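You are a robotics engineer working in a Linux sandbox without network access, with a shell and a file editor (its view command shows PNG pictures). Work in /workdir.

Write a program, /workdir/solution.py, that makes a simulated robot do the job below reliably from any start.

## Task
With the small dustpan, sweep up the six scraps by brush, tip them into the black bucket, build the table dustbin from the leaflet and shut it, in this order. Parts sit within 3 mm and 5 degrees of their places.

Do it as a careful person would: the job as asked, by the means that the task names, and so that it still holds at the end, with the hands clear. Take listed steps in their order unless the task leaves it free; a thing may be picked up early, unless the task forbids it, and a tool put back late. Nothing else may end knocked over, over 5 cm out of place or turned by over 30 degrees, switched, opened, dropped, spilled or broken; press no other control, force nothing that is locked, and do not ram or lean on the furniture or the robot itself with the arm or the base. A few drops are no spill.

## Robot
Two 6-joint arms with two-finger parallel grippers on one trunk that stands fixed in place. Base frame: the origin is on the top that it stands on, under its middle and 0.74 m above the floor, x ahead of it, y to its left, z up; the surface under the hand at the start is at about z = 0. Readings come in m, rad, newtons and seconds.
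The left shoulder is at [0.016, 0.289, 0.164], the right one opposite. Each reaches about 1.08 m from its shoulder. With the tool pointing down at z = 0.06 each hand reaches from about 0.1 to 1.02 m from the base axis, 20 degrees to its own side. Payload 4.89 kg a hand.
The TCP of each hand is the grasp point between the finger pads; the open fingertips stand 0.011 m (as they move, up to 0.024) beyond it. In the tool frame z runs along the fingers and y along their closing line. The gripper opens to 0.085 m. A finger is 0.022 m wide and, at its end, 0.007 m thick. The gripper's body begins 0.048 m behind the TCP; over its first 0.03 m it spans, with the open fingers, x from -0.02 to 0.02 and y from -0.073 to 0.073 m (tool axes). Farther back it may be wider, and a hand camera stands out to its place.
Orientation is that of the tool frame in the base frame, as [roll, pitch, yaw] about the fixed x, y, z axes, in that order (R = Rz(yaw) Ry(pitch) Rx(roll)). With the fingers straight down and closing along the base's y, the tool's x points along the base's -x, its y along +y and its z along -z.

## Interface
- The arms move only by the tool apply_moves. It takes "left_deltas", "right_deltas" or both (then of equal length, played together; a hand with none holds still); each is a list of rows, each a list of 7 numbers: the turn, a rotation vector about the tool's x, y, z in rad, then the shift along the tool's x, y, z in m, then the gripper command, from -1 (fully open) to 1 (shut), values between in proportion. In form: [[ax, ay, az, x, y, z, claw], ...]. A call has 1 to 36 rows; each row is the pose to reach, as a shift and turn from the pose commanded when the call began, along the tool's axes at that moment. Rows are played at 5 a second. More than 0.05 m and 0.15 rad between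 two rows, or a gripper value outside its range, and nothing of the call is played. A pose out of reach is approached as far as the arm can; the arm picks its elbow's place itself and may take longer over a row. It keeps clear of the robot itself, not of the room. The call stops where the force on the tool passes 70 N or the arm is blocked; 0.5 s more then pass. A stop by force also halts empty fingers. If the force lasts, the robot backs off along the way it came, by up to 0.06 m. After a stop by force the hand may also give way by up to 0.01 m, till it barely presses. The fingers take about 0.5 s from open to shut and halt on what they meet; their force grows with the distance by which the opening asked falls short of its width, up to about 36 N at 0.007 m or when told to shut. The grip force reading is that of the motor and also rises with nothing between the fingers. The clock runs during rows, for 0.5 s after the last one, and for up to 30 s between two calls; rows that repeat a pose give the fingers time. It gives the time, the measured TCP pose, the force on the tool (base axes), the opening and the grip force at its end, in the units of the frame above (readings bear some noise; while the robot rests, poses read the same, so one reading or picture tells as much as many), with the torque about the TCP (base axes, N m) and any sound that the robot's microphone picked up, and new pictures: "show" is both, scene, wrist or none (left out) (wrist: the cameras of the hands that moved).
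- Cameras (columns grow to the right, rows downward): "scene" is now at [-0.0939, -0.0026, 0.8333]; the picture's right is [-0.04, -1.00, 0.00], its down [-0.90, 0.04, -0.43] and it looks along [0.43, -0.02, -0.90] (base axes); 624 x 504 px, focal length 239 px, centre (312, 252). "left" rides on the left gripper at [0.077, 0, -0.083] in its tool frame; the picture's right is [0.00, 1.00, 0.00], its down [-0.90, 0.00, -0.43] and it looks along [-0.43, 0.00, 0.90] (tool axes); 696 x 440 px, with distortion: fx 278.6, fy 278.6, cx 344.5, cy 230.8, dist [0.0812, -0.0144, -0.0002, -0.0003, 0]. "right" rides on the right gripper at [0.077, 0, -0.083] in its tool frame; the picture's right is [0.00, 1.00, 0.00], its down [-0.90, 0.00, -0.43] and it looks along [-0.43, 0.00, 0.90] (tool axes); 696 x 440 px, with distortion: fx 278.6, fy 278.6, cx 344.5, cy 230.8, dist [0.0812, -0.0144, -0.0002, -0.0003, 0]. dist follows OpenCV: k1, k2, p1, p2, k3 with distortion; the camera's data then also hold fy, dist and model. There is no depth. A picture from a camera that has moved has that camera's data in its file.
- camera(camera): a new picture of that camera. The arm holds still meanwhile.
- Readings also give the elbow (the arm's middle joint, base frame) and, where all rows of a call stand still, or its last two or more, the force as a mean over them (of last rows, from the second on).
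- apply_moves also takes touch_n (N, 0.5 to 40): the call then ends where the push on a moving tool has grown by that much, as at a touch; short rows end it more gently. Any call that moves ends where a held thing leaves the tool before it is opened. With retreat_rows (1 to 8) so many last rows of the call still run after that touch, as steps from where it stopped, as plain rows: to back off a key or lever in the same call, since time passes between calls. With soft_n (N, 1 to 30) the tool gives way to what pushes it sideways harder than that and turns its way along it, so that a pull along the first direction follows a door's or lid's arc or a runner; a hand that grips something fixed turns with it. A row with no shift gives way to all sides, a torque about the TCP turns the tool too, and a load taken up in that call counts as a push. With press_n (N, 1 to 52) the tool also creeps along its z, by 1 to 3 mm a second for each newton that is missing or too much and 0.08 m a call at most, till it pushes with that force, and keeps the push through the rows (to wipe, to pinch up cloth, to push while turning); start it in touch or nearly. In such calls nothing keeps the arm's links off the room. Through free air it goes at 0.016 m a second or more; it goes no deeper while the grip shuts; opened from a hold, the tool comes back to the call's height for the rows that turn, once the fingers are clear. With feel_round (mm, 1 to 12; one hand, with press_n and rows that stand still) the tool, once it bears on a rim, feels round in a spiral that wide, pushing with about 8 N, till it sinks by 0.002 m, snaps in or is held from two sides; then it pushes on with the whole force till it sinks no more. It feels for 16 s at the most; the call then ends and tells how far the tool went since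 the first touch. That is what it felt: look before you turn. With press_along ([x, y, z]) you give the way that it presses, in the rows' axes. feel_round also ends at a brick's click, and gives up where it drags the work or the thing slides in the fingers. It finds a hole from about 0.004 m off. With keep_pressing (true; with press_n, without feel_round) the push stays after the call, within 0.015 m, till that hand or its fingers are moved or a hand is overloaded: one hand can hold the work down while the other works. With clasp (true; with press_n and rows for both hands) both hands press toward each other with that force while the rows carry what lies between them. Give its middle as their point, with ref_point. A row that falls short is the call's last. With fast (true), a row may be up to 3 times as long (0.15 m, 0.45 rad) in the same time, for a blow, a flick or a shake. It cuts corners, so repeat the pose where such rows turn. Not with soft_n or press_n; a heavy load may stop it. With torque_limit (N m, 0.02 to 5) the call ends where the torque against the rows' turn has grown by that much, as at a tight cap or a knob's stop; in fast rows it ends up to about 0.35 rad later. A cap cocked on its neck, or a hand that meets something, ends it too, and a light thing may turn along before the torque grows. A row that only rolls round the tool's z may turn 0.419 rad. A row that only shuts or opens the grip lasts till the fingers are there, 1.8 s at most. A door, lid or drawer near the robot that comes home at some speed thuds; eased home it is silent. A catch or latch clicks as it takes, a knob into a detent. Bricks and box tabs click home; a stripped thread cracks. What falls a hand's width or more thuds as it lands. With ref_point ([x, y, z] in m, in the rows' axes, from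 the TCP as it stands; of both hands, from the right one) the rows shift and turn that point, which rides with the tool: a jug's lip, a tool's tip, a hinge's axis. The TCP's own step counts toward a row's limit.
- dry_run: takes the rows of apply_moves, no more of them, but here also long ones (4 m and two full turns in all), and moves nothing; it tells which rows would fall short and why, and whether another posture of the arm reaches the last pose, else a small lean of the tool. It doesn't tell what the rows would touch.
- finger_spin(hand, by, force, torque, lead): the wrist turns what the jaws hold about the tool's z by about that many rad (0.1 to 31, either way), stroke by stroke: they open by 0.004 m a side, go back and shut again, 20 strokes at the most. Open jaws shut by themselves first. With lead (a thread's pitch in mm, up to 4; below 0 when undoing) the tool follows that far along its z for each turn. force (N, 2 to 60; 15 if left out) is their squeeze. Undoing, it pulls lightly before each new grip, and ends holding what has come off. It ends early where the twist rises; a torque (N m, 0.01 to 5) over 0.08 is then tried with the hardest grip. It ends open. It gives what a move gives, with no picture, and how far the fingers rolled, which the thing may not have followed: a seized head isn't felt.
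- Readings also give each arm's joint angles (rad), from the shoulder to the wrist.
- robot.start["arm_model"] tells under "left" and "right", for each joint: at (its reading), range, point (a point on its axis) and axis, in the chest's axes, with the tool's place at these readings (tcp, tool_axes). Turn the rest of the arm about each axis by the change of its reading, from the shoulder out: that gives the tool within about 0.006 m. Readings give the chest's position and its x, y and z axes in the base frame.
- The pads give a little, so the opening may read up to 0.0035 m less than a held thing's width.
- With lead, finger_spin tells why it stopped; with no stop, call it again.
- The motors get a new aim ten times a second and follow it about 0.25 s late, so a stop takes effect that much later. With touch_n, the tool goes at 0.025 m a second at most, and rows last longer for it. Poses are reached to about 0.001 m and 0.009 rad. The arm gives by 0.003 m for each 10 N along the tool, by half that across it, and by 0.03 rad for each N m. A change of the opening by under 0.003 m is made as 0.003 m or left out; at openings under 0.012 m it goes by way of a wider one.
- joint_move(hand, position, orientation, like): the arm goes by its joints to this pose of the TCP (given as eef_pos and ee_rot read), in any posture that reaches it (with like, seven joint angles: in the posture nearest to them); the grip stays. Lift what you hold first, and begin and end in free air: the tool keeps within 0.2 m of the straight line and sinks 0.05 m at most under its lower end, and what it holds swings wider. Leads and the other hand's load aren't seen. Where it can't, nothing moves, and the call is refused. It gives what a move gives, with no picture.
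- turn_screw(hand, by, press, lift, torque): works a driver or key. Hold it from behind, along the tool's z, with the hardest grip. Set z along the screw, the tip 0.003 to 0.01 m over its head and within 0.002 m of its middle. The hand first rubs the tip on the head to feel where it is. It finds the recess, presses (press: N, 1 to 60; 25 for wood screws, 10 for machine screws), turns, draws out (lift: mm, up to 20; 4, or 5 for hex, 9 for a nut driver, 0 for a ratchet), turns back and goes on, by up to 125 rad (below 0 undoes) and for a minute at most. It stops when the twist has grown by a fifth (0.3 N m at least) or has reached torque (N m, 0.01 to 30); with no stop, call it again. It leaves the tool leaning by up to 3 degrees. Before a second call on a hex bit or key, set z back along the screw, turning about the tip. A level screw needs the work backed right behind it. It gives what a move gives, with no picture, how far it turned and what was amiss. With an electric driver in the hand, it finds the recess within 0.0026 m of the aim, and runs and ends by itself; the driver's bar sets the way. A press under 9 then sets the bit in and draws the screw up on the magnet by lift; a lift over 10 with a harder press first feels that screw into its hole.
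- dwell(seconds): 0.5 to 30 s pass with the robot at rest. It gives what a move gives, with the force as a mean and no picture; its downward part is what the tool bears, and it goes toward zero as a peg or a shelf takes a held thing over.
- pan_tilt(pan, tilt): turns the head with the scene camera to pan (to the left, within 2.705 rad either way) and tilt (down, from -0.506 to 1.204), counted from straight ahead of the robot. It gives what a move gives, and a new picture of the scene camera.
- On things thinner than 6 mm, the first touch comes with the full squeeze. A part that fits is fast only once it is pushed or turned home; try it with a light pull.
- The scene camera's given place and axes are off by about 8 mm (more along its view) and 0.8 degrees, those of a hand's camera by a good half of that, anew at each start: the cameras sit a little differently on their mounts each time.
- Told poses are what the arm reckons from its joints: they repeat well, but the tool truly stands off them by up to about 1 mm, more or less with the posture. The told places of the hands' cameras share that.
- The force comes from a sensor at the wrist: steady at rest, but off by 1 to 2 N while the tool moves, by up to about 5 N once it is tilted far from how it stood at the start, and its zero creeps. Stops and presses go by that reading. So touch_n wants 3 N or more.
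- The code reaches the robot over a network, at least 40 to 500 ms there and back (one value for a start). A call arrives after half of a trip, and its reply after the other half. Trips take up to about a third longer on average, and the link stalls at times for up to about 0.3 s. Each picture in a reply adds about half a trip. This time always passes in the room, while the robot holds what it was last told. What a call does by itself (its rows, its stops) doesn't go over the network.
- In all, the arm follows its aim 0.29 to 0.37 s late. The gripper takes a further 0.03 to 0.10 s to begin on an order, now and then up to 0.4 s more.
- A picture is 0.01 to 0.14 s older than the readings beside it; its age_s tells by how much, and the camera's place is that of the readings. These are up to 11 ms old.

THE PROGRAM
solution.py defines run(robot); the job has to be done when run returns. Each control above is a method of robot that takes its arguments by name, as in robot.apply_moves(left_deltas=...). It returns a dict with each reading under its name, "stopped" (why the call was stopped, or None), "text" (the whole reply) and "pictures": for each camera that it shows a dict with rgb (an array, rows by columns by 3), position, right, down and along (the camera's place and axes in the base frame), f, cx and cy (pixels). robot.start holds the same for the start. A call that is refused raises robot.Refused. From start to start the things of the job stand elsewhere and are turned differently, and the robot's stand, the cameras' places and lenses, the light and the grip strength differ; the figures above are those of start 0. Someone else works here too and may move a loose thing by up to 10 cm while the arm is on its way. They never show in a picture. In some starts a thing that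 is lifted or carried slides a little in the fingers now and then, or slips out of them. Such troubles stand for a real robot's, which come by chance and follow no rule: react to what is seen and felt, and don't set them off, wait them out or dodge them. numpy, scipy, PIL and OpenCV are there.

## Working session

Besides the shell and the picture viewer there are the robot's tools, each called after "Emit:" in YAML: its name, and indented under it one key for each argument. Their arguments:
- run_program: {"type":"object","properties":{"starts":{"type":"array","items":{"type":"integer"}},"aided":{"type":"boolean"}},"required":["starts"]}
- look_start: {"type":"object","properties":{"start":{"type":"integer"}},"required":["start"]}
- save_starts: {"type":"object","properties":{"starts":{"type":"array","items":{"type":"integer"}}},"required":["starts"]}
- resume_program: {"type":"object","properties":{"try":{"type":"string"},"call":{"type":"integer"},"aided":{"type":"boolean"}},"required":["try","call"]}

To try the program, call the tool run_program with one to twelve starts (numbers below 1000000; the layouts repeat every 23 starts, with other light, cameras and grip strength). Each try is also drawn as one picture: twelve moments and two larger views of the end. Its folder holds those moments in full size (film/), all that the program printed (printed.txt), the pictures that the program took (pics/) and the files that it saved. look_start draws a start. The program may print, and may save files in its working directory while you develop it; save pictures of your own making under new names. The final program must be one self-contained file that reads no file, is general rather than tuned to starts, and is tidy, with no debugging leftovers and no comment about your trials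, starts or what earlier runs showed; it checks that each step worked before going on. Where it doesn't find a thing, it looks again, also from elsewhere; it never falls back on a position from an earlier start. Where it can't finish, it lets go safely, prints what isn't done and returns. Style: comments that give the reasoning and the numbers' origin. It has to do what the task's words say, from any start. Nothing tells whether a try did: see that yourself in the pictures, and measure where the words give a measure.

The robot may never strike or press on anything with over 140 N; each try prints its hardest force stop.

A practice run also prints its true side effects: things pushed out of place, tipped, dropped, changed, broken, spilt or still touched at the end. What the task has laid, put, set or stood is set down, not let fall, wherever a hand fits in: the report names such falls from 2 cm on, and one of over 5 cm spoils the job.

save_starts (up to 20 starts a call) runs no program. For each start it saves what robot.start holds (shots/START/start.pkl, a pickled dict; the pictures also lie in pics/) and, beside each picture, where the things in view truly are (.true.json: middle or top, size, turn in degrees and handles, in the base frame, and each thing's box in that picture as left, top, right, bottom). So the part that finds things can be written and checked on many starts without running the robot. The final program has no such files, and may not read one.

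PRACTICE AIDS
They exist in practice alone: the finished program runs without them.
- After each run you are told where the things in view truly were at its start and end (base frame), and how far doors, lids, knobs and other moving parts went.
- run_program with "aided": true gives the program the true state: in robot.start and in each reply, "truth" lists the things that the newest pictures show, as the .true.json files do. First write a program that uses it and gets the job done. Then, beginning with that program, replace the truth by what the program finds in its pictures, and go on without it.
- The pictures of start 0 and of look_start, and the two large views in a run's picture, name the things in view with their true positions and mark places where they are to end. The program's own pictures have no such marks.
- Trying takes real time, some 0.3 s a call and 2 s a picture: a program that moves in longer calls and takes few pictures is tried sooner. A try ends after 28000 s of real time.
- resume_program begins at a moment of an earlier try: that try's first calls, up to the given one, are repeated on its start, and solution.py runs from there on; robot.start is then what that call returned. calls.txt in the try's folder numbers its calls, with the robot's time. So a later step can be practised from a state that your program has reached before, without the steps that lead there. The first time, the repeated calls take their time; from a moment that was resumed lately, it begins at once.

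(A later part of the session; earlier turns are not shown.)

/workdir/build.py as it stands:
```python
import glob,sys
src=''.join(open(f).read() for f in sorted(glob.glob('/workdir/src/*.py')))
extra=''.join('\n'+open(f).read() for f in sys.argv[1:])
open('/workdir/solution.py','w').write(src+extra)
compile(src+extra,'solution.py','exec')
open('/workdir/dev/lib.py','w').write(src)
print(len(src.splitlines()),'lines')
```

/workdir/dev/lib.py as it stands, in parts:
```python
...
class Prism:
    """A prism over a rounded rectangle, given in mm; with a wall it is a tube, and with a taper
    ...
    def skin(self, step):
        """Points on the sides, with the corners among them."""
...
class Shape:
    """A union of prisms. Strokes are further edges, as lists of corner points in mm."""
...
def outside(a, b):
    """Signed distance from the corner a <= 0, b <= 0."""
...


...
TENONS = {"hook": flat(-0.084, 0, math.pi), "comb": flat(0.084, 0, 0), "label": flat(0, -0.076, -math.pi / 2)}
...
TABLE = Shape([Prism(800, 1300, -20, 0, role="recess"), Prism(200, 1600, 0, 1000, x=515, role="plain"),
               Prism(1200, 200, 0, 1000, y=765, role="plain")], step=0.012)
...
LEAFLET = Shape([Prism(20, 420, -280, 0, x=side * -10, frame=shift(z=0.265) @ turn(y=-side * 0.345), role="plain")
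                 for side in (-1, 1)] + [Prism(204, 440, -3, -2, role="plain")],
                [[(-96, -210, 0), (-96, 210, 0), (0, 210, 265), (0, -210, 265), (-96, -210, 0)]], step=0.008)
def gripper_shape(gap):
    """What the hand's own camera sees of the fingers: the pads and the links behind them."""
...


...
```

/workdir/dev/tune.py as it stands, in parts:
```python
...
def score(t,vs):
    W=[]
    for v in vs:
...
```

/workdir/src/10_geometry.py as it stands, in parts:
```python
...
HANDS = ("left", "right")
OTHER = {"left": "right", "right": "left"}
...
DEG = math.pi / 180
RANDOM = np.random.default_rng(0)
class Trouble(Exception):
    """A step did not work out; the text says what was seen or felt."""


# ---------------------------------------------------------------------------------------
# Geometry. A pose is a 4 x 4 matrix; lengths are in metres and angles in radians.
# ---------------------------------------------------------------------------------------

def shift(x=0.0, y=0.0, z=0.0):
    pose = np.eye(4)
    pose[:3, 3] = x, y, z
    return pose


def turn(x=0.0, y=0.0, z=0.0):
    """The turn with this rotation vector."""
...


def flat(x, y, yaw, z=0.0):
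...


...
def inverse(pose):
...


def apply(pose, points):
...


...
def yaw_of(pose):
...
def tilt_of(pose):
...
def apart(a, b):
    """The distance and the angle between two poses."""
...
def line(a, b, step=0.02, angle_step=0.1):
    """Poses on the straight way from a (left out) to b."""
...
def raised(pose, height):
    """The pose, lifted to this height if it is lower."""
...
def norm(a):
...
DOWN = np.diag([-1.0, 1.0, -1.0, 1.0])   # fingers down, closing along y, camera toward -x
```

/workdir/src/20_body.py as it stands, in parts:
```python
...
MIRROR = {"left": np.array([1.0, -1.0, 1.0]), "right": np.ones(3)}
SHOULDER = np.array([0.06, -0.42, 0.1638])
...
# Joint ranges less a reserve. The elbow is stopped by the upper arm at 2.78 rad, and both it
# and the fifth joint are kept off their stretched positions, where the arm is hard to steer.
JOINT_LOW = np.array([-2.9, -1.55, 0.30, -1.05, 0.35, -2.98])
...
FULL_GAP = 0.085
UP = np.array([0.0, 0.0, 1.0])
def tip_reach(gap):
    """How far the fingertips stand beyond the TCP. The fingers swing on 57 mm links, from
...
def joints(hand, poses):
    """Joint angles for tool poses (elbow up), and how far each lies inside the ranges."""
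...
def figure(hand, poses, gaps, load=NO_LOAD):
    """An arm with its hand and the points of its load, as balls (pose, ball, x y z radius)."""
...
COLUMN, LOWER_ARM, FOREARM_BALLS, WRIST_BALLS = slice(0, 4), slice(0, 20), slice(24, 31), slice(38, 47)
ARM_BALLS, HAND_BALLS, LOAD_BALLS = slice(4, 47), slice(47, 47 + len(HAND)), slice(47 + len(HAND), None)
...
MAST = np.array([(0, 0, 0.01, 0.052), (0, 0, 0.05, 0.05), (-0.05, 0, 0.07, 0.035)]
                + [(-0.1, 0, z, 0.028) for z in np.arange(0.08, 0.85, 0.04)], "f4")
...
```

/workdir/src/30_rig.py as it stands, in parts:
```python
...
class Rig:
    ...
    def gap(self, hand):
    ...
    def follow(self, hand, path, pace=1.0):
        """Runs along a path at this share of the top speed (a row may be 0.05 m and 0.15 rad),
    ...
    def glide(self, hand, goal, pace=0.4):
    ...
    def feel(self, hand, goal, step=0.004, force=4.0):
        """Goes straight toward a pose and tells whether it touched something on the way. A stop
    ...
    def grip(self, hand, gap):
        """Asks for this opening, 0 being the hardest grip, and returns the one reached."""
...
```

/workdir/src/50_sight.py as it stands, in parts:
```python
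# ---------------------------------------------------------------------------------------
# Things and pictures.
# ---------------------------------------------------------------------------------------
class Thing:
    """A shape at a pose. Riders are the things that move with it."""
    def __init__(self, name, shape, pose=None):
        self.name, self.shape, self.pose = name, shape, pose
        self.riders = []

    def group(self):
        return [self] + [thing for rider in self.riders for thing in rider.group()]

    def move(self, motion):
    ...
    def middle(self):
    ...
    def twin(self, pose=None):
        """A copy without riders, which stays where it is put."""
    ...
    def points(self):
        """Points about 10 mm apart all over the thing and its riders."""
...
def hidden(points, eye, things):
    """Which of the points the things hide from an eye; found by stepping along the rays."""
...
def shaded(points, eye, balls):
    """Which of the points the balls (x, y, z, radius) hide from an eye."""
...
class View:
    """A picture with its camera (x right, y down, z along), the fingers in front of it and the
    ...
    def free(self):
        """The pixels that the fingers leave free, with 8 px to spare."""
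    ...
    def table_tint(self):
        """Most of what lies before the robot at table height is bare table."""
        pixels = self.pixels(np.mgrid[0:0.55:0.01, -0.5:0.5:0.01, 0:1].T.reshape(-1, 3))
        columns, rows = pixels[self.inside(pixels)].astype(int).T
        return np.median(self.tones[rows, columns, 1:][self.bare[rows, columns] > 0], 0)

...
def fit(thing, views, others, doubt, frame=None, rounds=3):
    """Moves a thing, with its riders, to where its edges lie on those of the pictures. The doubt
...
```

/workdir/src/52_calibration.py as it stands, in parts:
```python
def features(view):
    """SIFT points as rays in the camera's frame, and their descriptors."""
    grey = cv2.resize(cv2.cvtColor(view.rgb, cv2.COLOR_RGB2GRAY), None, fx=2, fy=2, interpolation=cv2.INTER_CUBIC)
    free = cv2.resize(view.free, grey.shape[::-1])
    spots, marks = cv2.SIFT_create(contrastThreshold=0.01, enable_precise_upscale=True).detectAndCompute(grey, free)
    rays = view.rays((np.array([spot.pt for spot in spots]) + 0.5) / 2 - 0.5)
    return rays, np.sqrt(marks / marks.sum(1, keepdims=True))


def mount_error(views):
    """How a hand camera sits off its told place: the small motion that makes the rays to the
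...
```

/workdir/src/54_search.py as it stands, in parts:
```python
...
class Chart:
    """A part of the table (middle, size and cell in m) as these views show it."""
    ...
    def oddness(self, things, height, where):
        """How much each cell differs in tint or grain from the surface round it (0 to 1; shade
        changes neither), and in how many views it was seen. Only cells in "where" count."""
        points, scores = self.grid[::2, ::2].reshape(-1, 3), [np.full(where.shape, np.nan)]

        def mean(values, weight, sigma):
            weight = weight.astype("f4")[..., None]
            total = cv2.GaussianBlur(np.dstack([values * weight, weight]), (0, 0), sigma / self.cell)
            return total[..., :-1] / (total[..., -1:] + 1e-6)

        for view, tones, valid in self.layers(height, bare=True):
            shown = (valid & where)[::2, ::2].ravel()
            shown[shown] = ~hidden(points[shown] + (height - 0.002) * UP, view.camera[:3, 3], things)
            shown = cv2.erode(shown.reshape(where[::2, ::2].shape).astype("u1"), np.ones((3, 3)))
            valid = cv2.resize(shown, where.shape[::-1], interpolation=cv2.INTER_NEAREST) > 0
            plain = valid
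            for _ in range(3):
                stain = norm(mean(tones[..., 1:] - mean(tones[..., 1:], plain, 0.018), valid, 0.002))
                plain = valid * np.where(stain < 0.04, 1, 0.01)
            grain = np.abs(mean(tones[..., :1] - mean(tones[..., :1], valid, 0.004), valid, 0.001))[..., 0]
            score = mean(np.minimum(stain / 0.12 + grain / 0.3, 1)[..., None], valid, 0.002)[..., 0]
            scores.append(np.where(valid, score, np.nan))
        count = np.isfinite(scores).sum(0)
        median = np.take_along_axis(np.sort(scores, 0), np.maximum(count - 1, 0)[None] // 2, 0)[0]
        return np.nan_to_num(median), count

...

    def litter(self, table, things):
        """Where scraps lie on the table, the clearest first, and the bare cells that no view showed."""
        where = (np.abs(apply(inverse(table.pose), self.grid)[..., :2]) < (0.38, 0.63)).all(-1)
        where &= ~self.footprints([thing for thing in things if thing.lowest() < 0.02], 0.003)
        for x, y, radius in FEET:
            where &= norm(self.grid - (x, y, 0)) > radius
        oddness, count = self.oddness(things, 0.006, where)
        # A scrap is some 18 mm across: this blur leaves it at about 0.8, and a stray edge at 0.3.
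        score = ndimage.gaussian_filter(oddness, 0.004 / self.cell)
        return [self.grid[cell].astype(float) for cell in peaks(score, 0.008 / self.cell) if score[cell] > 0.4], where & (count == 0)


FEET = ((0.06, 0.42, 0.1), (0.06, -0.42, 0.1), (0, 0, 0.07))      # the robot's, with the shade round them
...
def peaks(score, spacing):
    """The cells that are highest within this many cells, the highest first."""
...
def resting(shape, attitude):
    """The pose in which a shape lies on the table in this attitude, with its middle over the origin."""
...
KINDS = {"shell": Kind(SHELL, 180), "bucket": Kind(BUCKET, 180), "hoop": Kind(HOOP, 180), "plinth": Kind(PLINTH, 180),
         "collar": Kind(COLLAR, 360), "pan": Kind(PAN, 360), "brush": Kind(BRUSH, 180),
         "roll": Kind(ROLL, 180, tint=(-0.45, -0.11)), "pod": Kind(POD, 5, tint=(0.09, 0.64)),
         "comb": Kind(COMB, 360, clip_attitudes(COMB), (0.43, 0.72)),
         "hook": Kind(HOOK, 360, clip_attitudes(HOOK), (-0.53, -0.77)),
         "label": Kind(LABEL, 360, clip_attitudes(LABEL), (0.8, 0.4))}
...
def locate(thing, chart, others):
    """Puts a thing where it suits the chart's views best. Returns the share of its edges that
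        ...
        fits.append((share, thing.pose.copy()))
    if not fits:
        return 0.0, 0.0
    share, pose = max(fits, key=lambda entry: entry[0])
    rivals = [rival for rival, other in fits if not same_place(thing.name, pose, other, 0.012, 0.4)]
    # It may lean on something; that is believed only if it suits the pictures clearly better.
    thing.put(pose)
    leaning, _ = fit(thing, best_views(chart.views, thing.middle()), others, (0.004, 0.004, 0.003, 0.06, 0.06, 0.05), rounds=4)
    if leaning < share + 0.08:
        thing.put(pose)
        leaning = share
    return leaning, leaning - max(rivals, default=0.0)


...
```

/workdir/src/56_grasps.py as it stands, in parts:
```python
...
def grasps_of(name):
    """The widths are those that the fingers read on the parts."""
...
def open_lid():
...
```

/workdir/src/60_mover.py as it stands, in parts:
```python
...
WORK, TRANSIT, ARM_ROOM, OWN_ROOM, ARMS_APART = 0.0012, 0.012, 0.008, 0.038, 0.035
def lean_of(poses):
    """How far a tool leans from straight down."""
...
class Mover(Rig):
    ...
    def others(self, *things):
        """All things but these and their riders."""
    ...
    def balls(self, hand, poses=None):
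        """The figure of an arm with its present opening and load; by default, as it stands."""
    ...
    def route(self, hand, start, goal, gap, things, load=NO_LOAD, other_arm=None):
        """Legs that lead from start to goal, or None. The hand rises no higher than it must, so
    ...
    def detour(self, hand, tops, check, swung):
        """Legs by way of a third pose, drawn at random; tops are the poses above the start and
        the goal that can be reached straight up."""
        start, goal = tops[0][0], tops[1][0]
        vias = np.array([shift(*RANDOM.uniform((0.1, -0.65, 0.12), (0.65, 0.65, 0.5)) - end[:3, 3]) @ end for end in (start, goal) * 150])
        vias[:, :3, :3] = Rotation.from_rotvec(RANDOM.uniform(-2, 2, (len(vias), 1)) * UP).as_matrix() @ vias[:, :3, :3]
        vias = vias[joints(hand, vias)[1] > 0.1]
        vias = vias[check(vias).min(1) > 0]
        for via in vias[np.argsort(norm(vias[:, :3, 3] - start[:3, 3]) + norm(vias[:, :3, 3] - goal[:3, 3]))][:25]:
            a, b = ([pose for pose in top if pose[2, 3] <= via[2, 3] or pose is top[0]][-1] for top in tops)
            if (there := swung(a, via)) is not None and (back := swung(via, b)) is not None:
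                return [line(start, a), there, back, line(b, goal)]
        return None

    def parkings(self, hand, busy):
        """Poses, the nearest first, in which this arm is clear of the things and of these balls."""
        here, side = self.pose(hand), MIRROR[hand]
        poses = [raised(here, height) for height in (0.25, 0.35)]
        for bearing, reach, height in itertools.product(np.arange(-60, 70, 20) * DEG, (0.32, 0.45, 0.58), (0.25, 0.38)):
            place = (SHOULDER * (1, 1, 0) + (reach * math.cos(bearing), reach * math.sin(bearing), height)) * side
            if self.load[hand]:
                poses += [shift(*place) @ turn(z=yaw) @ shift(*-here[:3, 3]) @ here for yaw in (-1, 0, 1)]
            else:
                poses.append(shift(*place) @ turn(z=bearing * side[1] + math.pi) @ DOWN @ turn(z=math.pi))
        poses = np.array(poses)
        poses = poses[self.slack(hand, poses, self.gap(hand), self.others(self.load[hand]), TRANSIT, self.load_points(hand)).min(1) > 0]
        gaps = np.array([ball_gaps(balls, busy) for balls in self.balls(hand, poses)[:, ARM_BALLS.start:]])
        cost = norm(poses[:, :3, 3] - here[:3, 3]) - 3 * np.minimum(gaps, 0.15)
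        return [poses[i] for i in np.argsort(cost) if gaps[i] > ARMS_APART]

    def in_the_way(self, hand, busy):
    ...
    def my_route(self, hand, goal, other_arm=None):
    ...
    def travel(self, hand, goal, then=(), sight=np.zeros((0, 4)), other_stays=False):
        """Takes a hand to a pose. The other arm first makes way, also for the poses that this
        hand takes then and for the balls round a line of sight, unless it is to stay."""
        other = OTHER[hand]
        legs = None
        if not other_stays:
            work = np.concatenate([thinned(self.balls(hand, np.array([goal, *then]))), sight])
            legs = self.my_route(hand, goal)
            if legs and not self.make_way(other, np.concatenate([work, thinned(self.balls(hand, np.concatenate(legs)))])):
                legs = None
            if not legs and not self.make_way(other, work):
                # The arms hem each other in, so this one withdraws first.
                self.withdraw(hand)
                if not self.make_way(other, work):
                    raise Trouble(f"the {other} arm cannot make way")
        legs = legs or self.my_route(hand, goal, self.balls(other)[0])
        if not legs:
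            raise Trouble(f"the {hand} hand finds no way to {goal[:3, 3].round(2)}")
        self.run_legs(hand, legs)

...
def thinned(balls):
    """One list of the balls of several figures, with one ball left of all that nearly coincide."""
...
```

```bash
cd /workdir && python3 - <<'E'
s=open('src/60_mover.py').read()
s=s.replace("turn(z=bearing * side[1] + math.pi) @ DOWN @ turn(z=math.pi))","turn(z=bearing * side[1]) @ DOWN)")
s=s.replace("(0.1, -0.65, 0.12), (0.65, 0.65, 0.5)","(0.1, -0.65, 0.2), (0.65, 0.65, 0.5)")
open('src/60_mover.py','w').write(s)
s=open('src/54_search.py').read()
s=s.replace("    if leaning < share + 0.08:\n","    if leaning < share + 0.08 or tilt_of(thing.pose @ inverse(pose)) < 3 * DEG:\n")
s=s.replace('''        return [self.grid[cell].astype(float) for cell in peaks(score, 0.008 / self.cell) if score[cell] > 0.4], where & (count == 0)
''','''        return [self.grid[cell].astype(float) for cell in peaks(score, 0.008 / self.cell) if score[cell] > least]
''')
s=s.replace('''    def litter(self, table, things):
        """Where scraps lie on the table, the clearest first, and the bare cells that no view showed."""''','''    def litter(self, table, things, least):
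        """Where scraps lie on the table, the clearest first, down to the least clearness given."""''')
s=s.replace('''        oddness, count = self.oddness(things, 0.006, where)
''','')
s=s.replace("score = ndimage.gaussian_filter(oddness, 0.004 / self.cell)","score = ndimage.gaussian_filter(self.oddness(things, 0.006, where), 0.004 / self.cell)")
s=s.replace("return np.nan_to_num(median), count","return np.nan_to_num(median)")
s=s.replace('''shade
        changes neither), and in how many views it was seen. Only cells in "where" count."""''','''shade
        changes neither). Only cells in "where" count."""''')
open('src/54_search.py','w').write(s)
s=open('src/50_sight.py').read()
s=s.replace("np.mgrid[0:0.55:0.01, -0.5:0.5:0.01, 0:1]","np.mgrid[0:0.6:0.01, -0.62:0.62:0.01, 0:1]")
s=s.replace('''        self.riders = []

''','''        self.riders = []
        self.loose = name in KINDS      # it lies about and may be moved, by the robot or by someone else

''',1)
open('src/50_sight.py','w').write(s)
s=open('src/52_calibration.py').read()
s=s.replace("cv2.SIFT_create(contrastThreshold","cv2.SIFT_create(3000, contrastThreshold")
open('src/52_calibration.py','w').write(s)
E
cat > src/62_watcher.py <<'E'
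# ---------------------------------------------------------------------------------------
# Looking.
# ---------------------------------------------------------------------------------------

# The first pictures: the camera's place, its heading and its lean from straight down (degrees).
# The hands stay above the 0.27 m of the leaflet, and the arms' low shoulders swing little.
SURVEY = {"right": [(0.30, -0.36, 0.42, 0, 10), (0.36, -0.10, 0.40, 0, 45), (0.36, -0.20, 0.42, 80, 20),
                    (0.42, -0.08, 0.42, 160, 15), (0.30, 0.05, 0.40, -80, 20), (0.22, -0.12, 0.36, 0, 5)],
          "left": [(0.32, 0.24, 0.42, 0, 10), (0.36, 0.10, 0.40, 0, 45), (0.36, 0.20, 0.42, -80, 20),
                   (0.42, 0.12, 0.42, -160, 15), (0.32, 0.14, 0.42, 80, 25), (0.22, 0.08, 0.40, 0, 5)]}
WAITING = {"right": shift(0.42, -0.40, 0.38) @ DOWN, "left": shift(0.45, 0.27, 0.38) @ DOWN}
WHOLE_TABLE = ((0.3, 0), (1.1, 1.8), 0.003)
# Shares of a thing's edges met in a picture: a right pose has 0.4 to 0.9, a wrong one up to
# 0.35 after a search, and about 0.1 where the thing is gone.
SURE, FOUND, THERE, GONE = 0.45, 0.38, 0.28, 0.14
ON_TABLE = (0.004, 0.004, 0, 0, 0, 0.07)      # the doubt about a thing that was seen from afar


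def camera_pose(picture):
    pose = shift(*picture["position"])
    pose[:3, :3] = Rotation.from_matrix(np.column_stack([picture[axis] for axis in ("right", "down", "along")])).as_matrix()
    return pose


class Watcher(Mover):
    """Finds the things with the hands' cameras, and notices when one is no longer in its place."""

    def __init__(self, robot):
        super().__init__(robot)
        self.mount = {hand: inverse(self.pose(hand)) @ camera_pose(robot.start["pictures"][hand]) for hand in HANDS}
        self.mount_error = {hand: np.eye(4) for hand in HANDS}
        self.table = None
        self.missing = []      # things that have to be looked for before they are touched

    def named(self, name):
        return next(thing for thing in self.things if thing.name == name)

    def in_sight(self, *without):
        """The things that may hide others."""
        return self.others(self.table, *without)

    def camera_at(self, hand, x, y, z, heading, lean):
        """The tool pose that puts its camera at a place, leaning from straight down toward the heading."""
        return flat(x, y, heading, z) @ turn(y=-lean) @ DOWN @ turn(z=math.pi / 2) @ inverse(self.mount[hand])

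    def look(self, hand):
        picture = self.robot.camera(camera=hand)["pictures"][hand]
        told = camera_pose(picture)
        fingers = Thing("fingers", gripper_shape(self.gap(hand)), told @ inverse(self.mount[hand]))
        body = np.concatenate([MAST, self.balls(hand)[0, :WRIST_BALLS.start], self.balls(OTHER[hand])[0, :LOAD_BALLS.start]])
        view = View(picture, told @ self.mount_error[hand], fingers, body)
        if not self.load[hand]:
            self.review(view)
        return view

    def review(self, view):
        """Notes the loose things that a picture should show well and does not."""
        for thing in self.others(*self.load.values(), *self.missing):
            if thing.loose and norm(thing.middle() - view.camera[:3, 3]) < 0.4:
                pose = thing.pose.copy()
                share, count = fit(thing, [view], self.in_sight(), ON_TABLE, rounds=1)
                thing.put(pose)
                if share < GONE and count > 0.2 * len(thing.shape.points):
                    self.missing.append(thing)

    def follow_up(self, thing, views, doubt, frame=None):
        """Corrects a thing's pose by new pictures. Returns whether they show it near where it was."""
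        pose = thing.pose.copy()
        if fit(thing, views, self.in_sight(), doubt, frame)[0] >= THERE:
            return True
        thing.put(pose)
        return False

    def look_at(self, point, distance, count=2, leans=(20, 35, 50)):
        """Pictures of a point, taken by the empty hands from sides as different as can be."""
        options = []
        for hand in HANDS:
            if not self.load[hand]:
                sides = list(itertools.product(np.arange(0, 360, 20) * DEG, np.array(leans) * DEG, (distance, distance + 0.07)))
                rays = np.array([(math.cos(h) * math.sin(t), math.sin(h) * math.sin(t), -math.cos(t)) for h, t, _ in sides])
                eyes = point - np.array(sides)[:, 2:] * rays
                poses = np.array([self.camera_at(hand, *eye, *side[:2]) for eye, side in zip(eyes, sides)])
                for i in np.flatnonzero(self.slack(hand, poses, FULL_GAP, self.others(*self.load.values()), TRANSIT).min(1) > 0):
                    sight = np.array([(*(point + part * (eyes[i] - point)), 0.01) for part in np.linspace(0.3, 1, 6)], "f4")
                    own = np.concatenate([MAST, figure(hand, poses[i:i + 1], FULL_GAP)[0, :WRIST_BALLS.start]])
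                    blocked = hidden(sight[:1, :3] * 0.5 + point * 0.5, eyes[i], self.in_sight(*self.load.values()))[0]
                    cost = 4 * sides[i][2] + 0.8 * norm(eyes[i] - SHOULDER * MIRROR[hand]) + 2 * blocked
                    if not shaded(point[None], eyes[i], own + (0, 0, 0, 0.02))[0]:
                        options.append((cost, hand, poses[i], rays[i], sight))
        views, taken, last = [], [], None
        for _ in range(count + 3):
            if len(views) == count or not options:
                break
            costs = [cost + 0.15 * apart(pose, self.pose(hand))[1] + 0.3 * (last == OTHER[hand])
                     - 1.5 * min([norm(ray - other) for other in taken], default=0) for cost, hand, pose, ray, _ in options]
            _, hand, pose, ray, sight = options.pop(int(np.argmin(costs)))
            taken.append(ray)
            try:
                self.travel(hand, pose, sight=sight)
            except NoWay:
                continue
            self.grip(hand, FULL_GAP)
            views.append(self.look(hand))
            last = hand
        return views

    def scan(self):
        """Pictures that cover the whole table."""
        spots = apply(self.table.pose, [(x, y, 0) for y in (-0.48, -0.2, 0.1, 0.42) for x in (-0.15, 0.15)])
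        return [view for spot in spots for view in self.look_at(spot, 0.38, 1, (10, 25, 40))]

    def survey(self):
        """Calibrates the cameras and finds all things. Until then, the back of the table counts as taken."""
        self.things = [Thing("unseen", Shape([Prism(400, 1600, 0, 270, x=760)]), np.eye(4))]
        for hand in HANDS:
            self.glide(hand, raised(self.pose(hand), 0.34), 1.0)
        for hand in HANDS:
            self.travel(hand, WAITING[hand], other_stays=True)
        views = []
        for hand, places in SURVEY.items():
            own = []
            for x, y, z, heading, lean in places:
                self.travel(hand, self.camera_at(hand, x, y, z, heading * DEG, lean * DEG), other_stays=True)
                own.append(self.look(hand))
            self.travel(hand, WAITING[hand], other_stays=True)
            self.mount_error[hand] = mount_error(own)
            for view in own:
                view.camera = view.camera @ self.mount_error[hand]
            views += own
        self.take_stock(Chart(views, *WHOLE_TABLE))
        return views

    def take_stock(self, chart):
        self.table = Thing("table", TABLE, chart.places(TABLE, np.eye(4), np.arange(-6, 6.1, 0.5) * DEG, 1)[0][1])
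        leaflet = Thing("leaflet", LEAFLET, chart.places(LEAFLET, np.eye(4), np.arange(-15, 16) * DEG, 1)[0][1])
        self.things = [self.table, leaflet]
        for name, kind in KINDS.items():
            for _ in range(2 if name == "roll" else 1):
                thing = Thing(name, kind.shape, shift(z=-1))
                if name == "collar":
                    thing.riders.append(open_lid())
                    thing.riders[0].move(thing.pose)
                if locate(thing, chart, self.in_sight())[0] < SURE:
                    self.missing.append(thing)
                self.things += thing.group()

    def find(self, thing):
        """Looks for a thing round its last known place and, failing that, all over the table."""
        for wide in (False, True, True):
            if wide:
                locate(thing, Chart(self.scan(), *WHOLE_TABLE), self.in_sight(thing))
            spot, pose = thing.middle() * (1, 1, 0), thing.pose.copy()
            views = self.look_at(spot + 0.02 * UP, 0.3, 3, (15, 30, 45))
            if views and locate(thing, Chart(views, spot[:2], 0.45, 0.003), self.in_sight(thing))[0] >= FOUND:
                self.missing = [other for other in self.missing if other is not thing]
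                return
            thing.put(pose)
        raise Trouble(f"the {thing.name} is nowhere to be seen")

    def inspect(self, thing):
        """Which way up a clip lies shows only from near by and from several sides."""
        views = self.look_at(thing.middle(), 0.17, 3, (35, 50))
        pose = thing.pose.copy()
        if not views or locate(thing, Chart(views, thing.middle()[:2], 0.16, 0.002), self.in_sight(thing))[0] < FOUND:
            thing.put(pose)
            self.missing.append(thing)
            raise Trouble(f"the {thing.name} is not where it was")

    def catch_up(self):
        """Finds again whatever has gone from its place."""
        for thing in list(self.missing):
            self.find(thing)


E
cat > src/64_handler.py <<'E'
# ---------------------------------------------------------------------------------------
# Taking things up and putting them down.
# ---------------------------------------------------------------------------------------

# The poses that a thing is to go through, whether it is let go at the last one, and a cost.
Track = collections.namedtuple("Track", "poses lets_go cost")
Way = collections.namedtuple("Way", "cost hand grasp track")
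BACK = 0.07          # from how far a hand comes along its fingers, and looks first
LETTING_GO = 0.007   # by how much the fingers open to let go


def lowering(goal, entry=0.0, cost=0.0):
    """The track straight down to a goal, for a thing that meets its seat this far above it."""
    return Track([shift(z=height) @ goal for height in (entry + 0.025, entry / 2 + 0.008, 0)], True, cost)


class Handler(Watcher):
    """Chooses hand and grasp for each purpose. Where none will do, it first clears away what
    is in the way, or sets the thing down elsewhere to take it anew."""

    def __init__(self, robot):
        super().__init__(robot)
        self.reserved = {}      # places that must stay free, as lists of twins of things
        self.grasp = {hand: None for hand in HANDS}
        self.inspected = []

    def costs(self, hand, grasps, track, things, coming=False):
        """What it costs to hold a thing by each of these grasps along a track; infinite where
        the robot has no room. A hand that is coming is opened wider than one that lets go."""
        if not grasps:
            return np.zeros(0)
        poses, widths, openings = (np.array(column) for column in list(zip(*grasps))[:3])
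        trials = [(pose, 0, widths) for pose in track.poses]
        if track.lets_go:
            trials = [(track.poses[-1], back, openings if coming else widths + LETTING_GO)
                      for back in (0, 0.012, 0.035, BACK)] + trials
        least, alive = np.full(len(grasps), 0.005), np.arange(len(grasps))
        for pose, back, _ in trials:
            alive = alive[joints(hand, pose @ poses[alive] @ shift(z=-back))[1] > 0] if len(alive) else alive
        for pose, back, gaps in trials:
            if len(alive):
                slack = self.slack(hand, pose @ poses[alive] @ shift(z=-back), gaps[alive], things, WORK).min(1)
                least[alive] = np.minimum(least[alive], slack)
                alive = alive[slack > 0]
        tools = track.poses[-1] @ poses[alive]
        costs = np.full(len(grasps), np.inf)
        costs[alive] = (track.cost + 0.8 * lean_of(tools) ** 2 + 80 * (0.005 - least[alive])
                        + 0.5 * norm(tools[:, :3, 3] - SHOULDER * MIRROR[hand]))
        return costs

    def holds(self, thing, tracks, things, coming=False, among=None):
        """For each empty hand, the grasps that suit one of the tracks."""
        found = {}
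        for hand in HANDS:
            grasps = [] if self.load[hand] else grasps_of(thing.name) if among is None else among[hand]
            costs = np.min([self.costs(hand, grasps, track, things, coming) for track in tracks], 0)
            found[hand] = [grasps[i] for i in np.flatnonzero(np.isfinite(costs))]
        return found

    def ways(self, thing, tracks, things, whim=0.0):
        """The ways to take a thing from where it is along one of the tracks, the best first.
        With a whim, chance has a say, so that a way that failed is not tried over and over."""
        ways = []
        for hand, grasps in self.holds(thing, [lowering(thing.pose)], things, coming=True).items():
            taking = self.costs(hand, grasps, lowering(thing.pose), things, coming=True) + [grasp.cost for grasp in grasps]
            for track in tracks if grasps else ():
                costs = taking + self.costs(hand, grasps, track, things) + whim * RANDOM.random(len(grasps))
                ways += [Way(costs[i], hand, grasps[i], track) for i in np.argsort(costs)[:3] if np.isfinite(costs[i])]
        return sorted(ways, key=lambda way: way.cost)

    def workable(self, thing, way):
        """Whether the other arm can keep out of a way, and the thing can be carried to its track."""
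        hand, other, grasp = way.hand, OTHER[way.hand], way.grasp
        load = apply(inverse(thing.pose @ grasp.pose), thing.points())
        for poses in (lowering(thing.pose).poses, way.track.poses):
            busy = thinned(figure(hand, np.array(poses) @ grasp.pose, grasp.opening, load))
            if self.in_the_way(other, busy) and not self.parkings(other, busy):
                return False
        start = lowering(thing.pose).poses[0] @ grasp.pose
        return bool(self.route(hand, start, way.track.poses[0] @ grasp.pose, grasp.width, self.others(thing), load))

    def blockers(self, thing, suits):
        """The fewest loose things that have to go for a test, which takes the things, to succeed."""
        things = [other for other in self.others(thing) if not other.loose]
        loose = [other for other in self.others(thing) if other.loose]
        things = [other for other in things if all(other not in one.group() for one in loose)]
        if not suits(things):
            return []
        found = []
        for other in sorted(loose, key=lambda other: -other.shape.radius):
            if suits(things + other.group()):
                things += other.group()
            else:
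                found.append(other)
        return found

    def free_places(self, thing, rests=None, near=None, count=8):
        """Poses in which a thing would stand well clear of the others and of the places kept free."""
        near = thing.middle() if near is None else near
        spots = np.mgrid[0.1:0.62:0.02, -0.56:0.57:0.02, 0:1].T.reshape(-1, 3)
        room = -outside(*(np.abs(apply(inverse(self.table.pose), spots)[:, :2]) - (0.38, 0.62)).T)
        for other in self.in_sight(thing) + [twin for twins in self.reserved.values() for twin in twins]:
            # A hand needs more room beside a tall thing.
            room = np.minimum(room, other.room(spots) - 0.2 * min(other.shape.high[2], 0.15))
        for x, y, radius in FEET:
            room = np.minimum(room, norm(spots - (x, y, 0)) - 2 * radius)
        room -= max(norm(thing.shape.skin[:, :2] - thing.shape.middle[:2]))
        cost = norm(spots - near) + 8 * np.maximum(0.05 - room, 0) + np.where(room > 0.004, 0, np.inf)
        rests = rests or [resting(thing.shape, self.attitude(thing))]
        while count and np.isfinite(cost.min()):
            spot, count = spots[cost.argmin()], count - 1
            cost[norm(spots - spot) < 0.07] = np.inf
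            for rest, yaw in itertools.product(rests, np.array([0, 45, -45, 90, -90, 135, -135, 180]) * DEG):
                yield flat(*spot[:2], yaw_of(thing.pose @ inverse(rest)) + yaw) @ rest

    def attitude(self, thing):
        """The thing's attitude of rest that is nearest to how it lies or hangs."""
        return max(KINDS[thing.name].rests, key=lambda rest: rest[2, :3] @ thing.pose[2, :3])

    def stage(self, thing, starts, ends):
        """Where to set a thing down with one of the first grasps, to take it with one of the second.
        Failing that, a place where it at least lies more as the second ones need it."""
        things, found = self.others(thing), []
        for pose in self.free_places(thing, KINDS[thing.name].rests, near=np.array([0.33, 0.3 * thing.middle()[1], 0]), count=5):
            track = lowering(pose)
            putting = min(self.costs(hand, starts[hand], track, things).min(initial=np.inf) for hand in HANDS)
            if np.isfinite(putting):
                taking = min(self.costs(hand, ends[hand], track, things, True).min(initial=np.inf) for hand in HANDS)
                found.append((putting + (taking if np.isfinite(taking) else 20 + tilt_of(pose)), pose))
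            if sum(cost < 20 for cost, _ in found) >= 12:
                break
        if not found:
            raise Trouble(f"there is no way to take the {thing.name} as it is needed")
        return [lowering(pose, cost=cost) for cost, pose in sorted(found, key=lambda entry: entry[0])[:4]]

    def take(self, thing, tracks, whim=0.0, depth=0):
        """Picks a thing up in a way that suits one of the tracks, and returns that way."""
        for _ in range(5):
            self.catch_up()
            if thing.name in TENONS and thing not in self.inspected:
                self.inspect(thing)
                self.inspected.append(thing)
            things = self.others(thing)
            for way in self.ways(thing, tracks, things, whim)[:8]:
                if self.workable(thing, way):
                    self.pick(thing, way)
                    return way
            if depth > 2:
                break
            here = [lowering(thing.pose)]
            starts, ends = self.holds(thing, here, things, coming=True), self.holds(thing, tracks, things)
            if any(starts.values()) and any(ends.values()):
                self.bring(thing, self.stage(thing, starts, ends), depth=3)
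                continue
            needed, coming = (tracks, False) if any(starts.values()) else (here, True)
            blockers = self.blockers(thing, lambda some: any(self.holds(thing, needed, some, coming).values()))
            if not blockers:
                break
            self.reserved[thing] = [thing.twin(track.poses[-1]) for track in needed]
            for blocker in blockers:
                self.put_aside(blocker, depth + 1)
            del self.reserved[thing]
        raise NoWay(f"no hand can take the {thing.name} as it is needed")

    def pick(self, thing, way):
        """Looks at the thing from just before it, and then grips and lifts it."""
        hand, grasp = way.hand, way.grasp
        self.travel(hand, thing.pose @ grasp.pose @ shift(z=-BACK), then=[thing.pose @ grasp.pose])
        self.grip(hand, grasp.opening)
        for _ in range(3):
            before = thing.pose.copy()
            if not self.follow_up(thing, [self.look(hand)], ON_TABLE):
                self.missing += [thing] * (thing not in self.missing)
                raise Trouble(f"the {thing.name} is not where it was")
            tool = thing.pose @ grasp.pose
            if self.slack(hand, line(tool @ shift(z=-BACK), tool, 0.01), grasp.opening, self.others(thing), WORK).min() < -0.003:
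                raise Trouble(f"the {thing.name} lies too near another thing for this grasp")
            if apart(before @ grasp.pose, tool)[0] < 0.003 and apart(before, thing.pose)[1] < 0.05:
                break
            self.glide(hand, tool @ shift(z=-BACK))
        self.glide(hand, tool @ shift(z=-0.04))
        touched = self.feel(hand, tool)
        if touched and apart(self.pose(hand), tool)[0] > 0.002:
            self.give_up_grip(hand, thing, grasp, "the fingers met something on their way to")
        # The pads give, so that the opening reads up to 3.5 mm less than the width.
        if not max(grasp.width - 0.0045, grasp.width / 3) < self.grip(hand, 0) < grasp.width + 0.003:
            self.give_up_grip(hand, thing, grasp, "the fingers did not close as they should on")
        # Closing centres the thing between the pads; across that it stays where it was.
        offset = (inverse(self.pose(hand)) @ tool)[:3, 3] * (1, 0, 1)
        self.load[hand], self.hold[hand], self.grasp[hand] = thing, shift(*offset) @ inverse(grasp.pose), grasp
        self.glide(hand, shift(z=0.025) @ self.pose(hand), 0.15)
        self.check_load(hand, self.look(hand))

    def give_up_grip(self, hand, thing, grasp, reason):
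        self.grip(hand, grasp.opening)
        self.glide(hand, self.pose(hand) @ shift(z=-BACK), 0.2)
        self.missing += [thing] * (thing not in self.missing)
        raise Trouble(f"{reason} the {thing.name}")

    def gripping(self, hand):
        return self.gap(hand) > max(self.grasp[hand].width - 0.0045, self.grasp[hand].width / 3)

    def check_load(self, hand, view):
        """Sees how a held thing sits. The pads fix it across them; along them it may slide,
        most readily downward, and turn about the closing line."""
        thing, tool = self.load[hand], view.fingers[0].pose
        if not self.gripping(hand):
            raise Trouble(f"the {thing.name} has slipped out of the fingers")
        pads = tool @ shift(z=tip_reach(self.gap(hand)) - 0.006)
        frame = flat(*pads[:2, 3], math.atan2(-tool[0, 1], tool[1, 1]), pads[2, 3])
        if not any(self.follow_up(thing, [view], scale * np.array([0.0012, 0.0004, 0.002, 0.012, 0.04, 0.012]), frame) for scale in (1, 3)):
            raise Trouble(f"the {thing.name} is not seen in the fingers as it was gripped")
        self.hold[hand] = inverse(tool) @ thing.pose

    def put(self, hand, track, base=None):
        """Lowers the held thing along a track and lets go. With a base, the track is one on it."""
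        thing = self.load[hand]
        above, goal = track.poses[0], track.poses[-1]
        self.travel(hand, above @ inverse(self.hold[hand]), then=[goal @ inverse(self.hold[hand])])
        for attempt in range(4):
            for _ in range(3):
                view = self.look(hand)
                self.check_load(hand, view)
                if base:
                    before = base.pose.copy()
                    self.follow_up(base, [view], (0.002, 0.002, 0.0005, 0, 0, 0.02))
                    above, goal = (base.pose @ inverse(before) @ pose for pose in (above, goal))
                distance, angle = apart(thing.pose, above)
                if distance < 0.003 and angle < 0.04:
                    break
                self.glide(hand, above @ inverse(self.hold[hand]))
            # After a miss, try a little beside the place that the picture tells.
            beside = shift(*(attempt > 0) * 0.0015 * np.array([math.cos(2.1 * attempt), math.sin(2.1 * attempt)]))
            self.glide(hand, shift(z=-0.018) @ beside @ above @ inverse(self.hold[hand]), 0.2)
            self.feel(hand, shift(z=-0.001) @ beside @ goal @ inverse(self.hold[hand]), 0.002)
            if thing.pose[2, 3] < goal[2, 3] + (0.003 if base else 0.006):
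                self.let_go(hand, goal)
                return
            self.glide(hand, shift(z=above[2, 3] - thing.pose[2, 3]) @ self.pose(hand), 0.2)
        raise Trouble(f"the {thing.name} does not go down into its place")

    def let_go(self, hand, goal):
        thing, self.load[hand] = self.load[hand], None
        self.grip(hand, self.grasp[hand].width + LETTING_GO)
        self.follow(hand, np.array([self.pose(hand) @ shift(z=-back) for back in (0.015, BACK)]), 0.25)
        thing.put(goal)

    def bring(self, thing, tracks, depth=0):
        """Takes a thing to a place on the table, and sees that it stands there."""
        def once(whim):
            way = self.take(thing, tracks, whim, depth)
            self.put(way.hand, way.track)
            if not self.follow_up(thing, [self.look(way.hand)], ON_TABLE):
                self.missing += [thing] * (thing not in self.missing)
                raise Trouble(f"the {thing.name} did not stay where it was put")
        self.persist(once)

    def put_aside(self, thing, depth=0):
        places = [pose for pose in self.free_places(thing, count=6) if apart(pose, thing.pose)[0] > 0.05]
        if not places:
            raise NoWay(f"there is no free place for the {thing.name}")
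        self.bring(thing, [lowering(pose, cost=i / 40) for i, pose in enumerate(places) if i % 8 < 5], depth)

    def persist(self, step, tries=5):
        """Repeats a step until it works, emptying the hands in between."""
        for attempt in range(tries):
            try:
                return step(0.25 * attempt)
            except Trouble as trouble:
                print(f"Trouble: {trouble}.")
                self.empty_hands()
                if attempt == tries - 1 or isinstance(trouble, NoWay) and attempt > 0:
                    raise

    def empty_hands(self):
        """Sets down what the hands hold; what they have lost is to be looked for."""
        for hand in HANDS:
            thing = self.load[hand]
            if thing and self.gripping(hand):
                grasp = self.grasp[hand]._replace(pose=inverse(self.hold[hand]))
                tracks = [lowering(pose) for pose in self.free_places(thing)]
                costs = [self.costs(hand, [grasp], track, self.others(thing))[0] + i / 20 for i, track in enumerate(tracks)]
                for i in [i for i in np.argsort(costs)[:3] if np.isfinite(costs[i])]:
                    if legs := self.my_route(hand, tracks[i].poses[0] @ grasp.pose):
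                        self.travel(hand, legs[-1][-1], then=[tracks[i].poses[-1] @ grasp.pose])
                        self.feel(hand, shift(z=-0.01) @ tracks[i].poses[-1] @ grasp.pose, 0.002)
                        self.let_go(hand, tracks[i].poses[-1])
                        break
                else:
                    raise Stuck(f"there is no place to set the {thing.name} down")
            if thing:
                self.load[hand] = None
                thing.put(flat(*thing.middle()[:2], yaw_of(thing.pose)) @ self.attitude(thing))
                self.missing += [thing] * (thing not in self.missing)
                self.inspected = [other for other in self.inspected if other is not thing]


E
python3 - <<'E'
s=open('/workdir/src/10_geometry.py').read()
s=s.replace('''    """A step did not work out; the text says what was seen or felt."""
''','''    """A step did not work out; the text says what was seen or felt."""


class NoWay(Trouble):
    """No motion was found for a step, and none was begun."""


class Stuck(Exception):
    """Trying again would not help."""
''')
open('/workdir/src/10_geometry.py','w').write(s)
s=open('/workdir/src/60_mover.py').read()
s=s.replace('raise Trouble(f"the {other} arm cannot','raise NoWay(f"the {other} arm cannot').replace('raise Trouble(f"the {hand} hand finds','raise NoWay(f"the {hand} hand finds')
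open('/workdir/src/60_mover.py','w').write(s)
E
python3 build.py
```

```text
1742 lines
```

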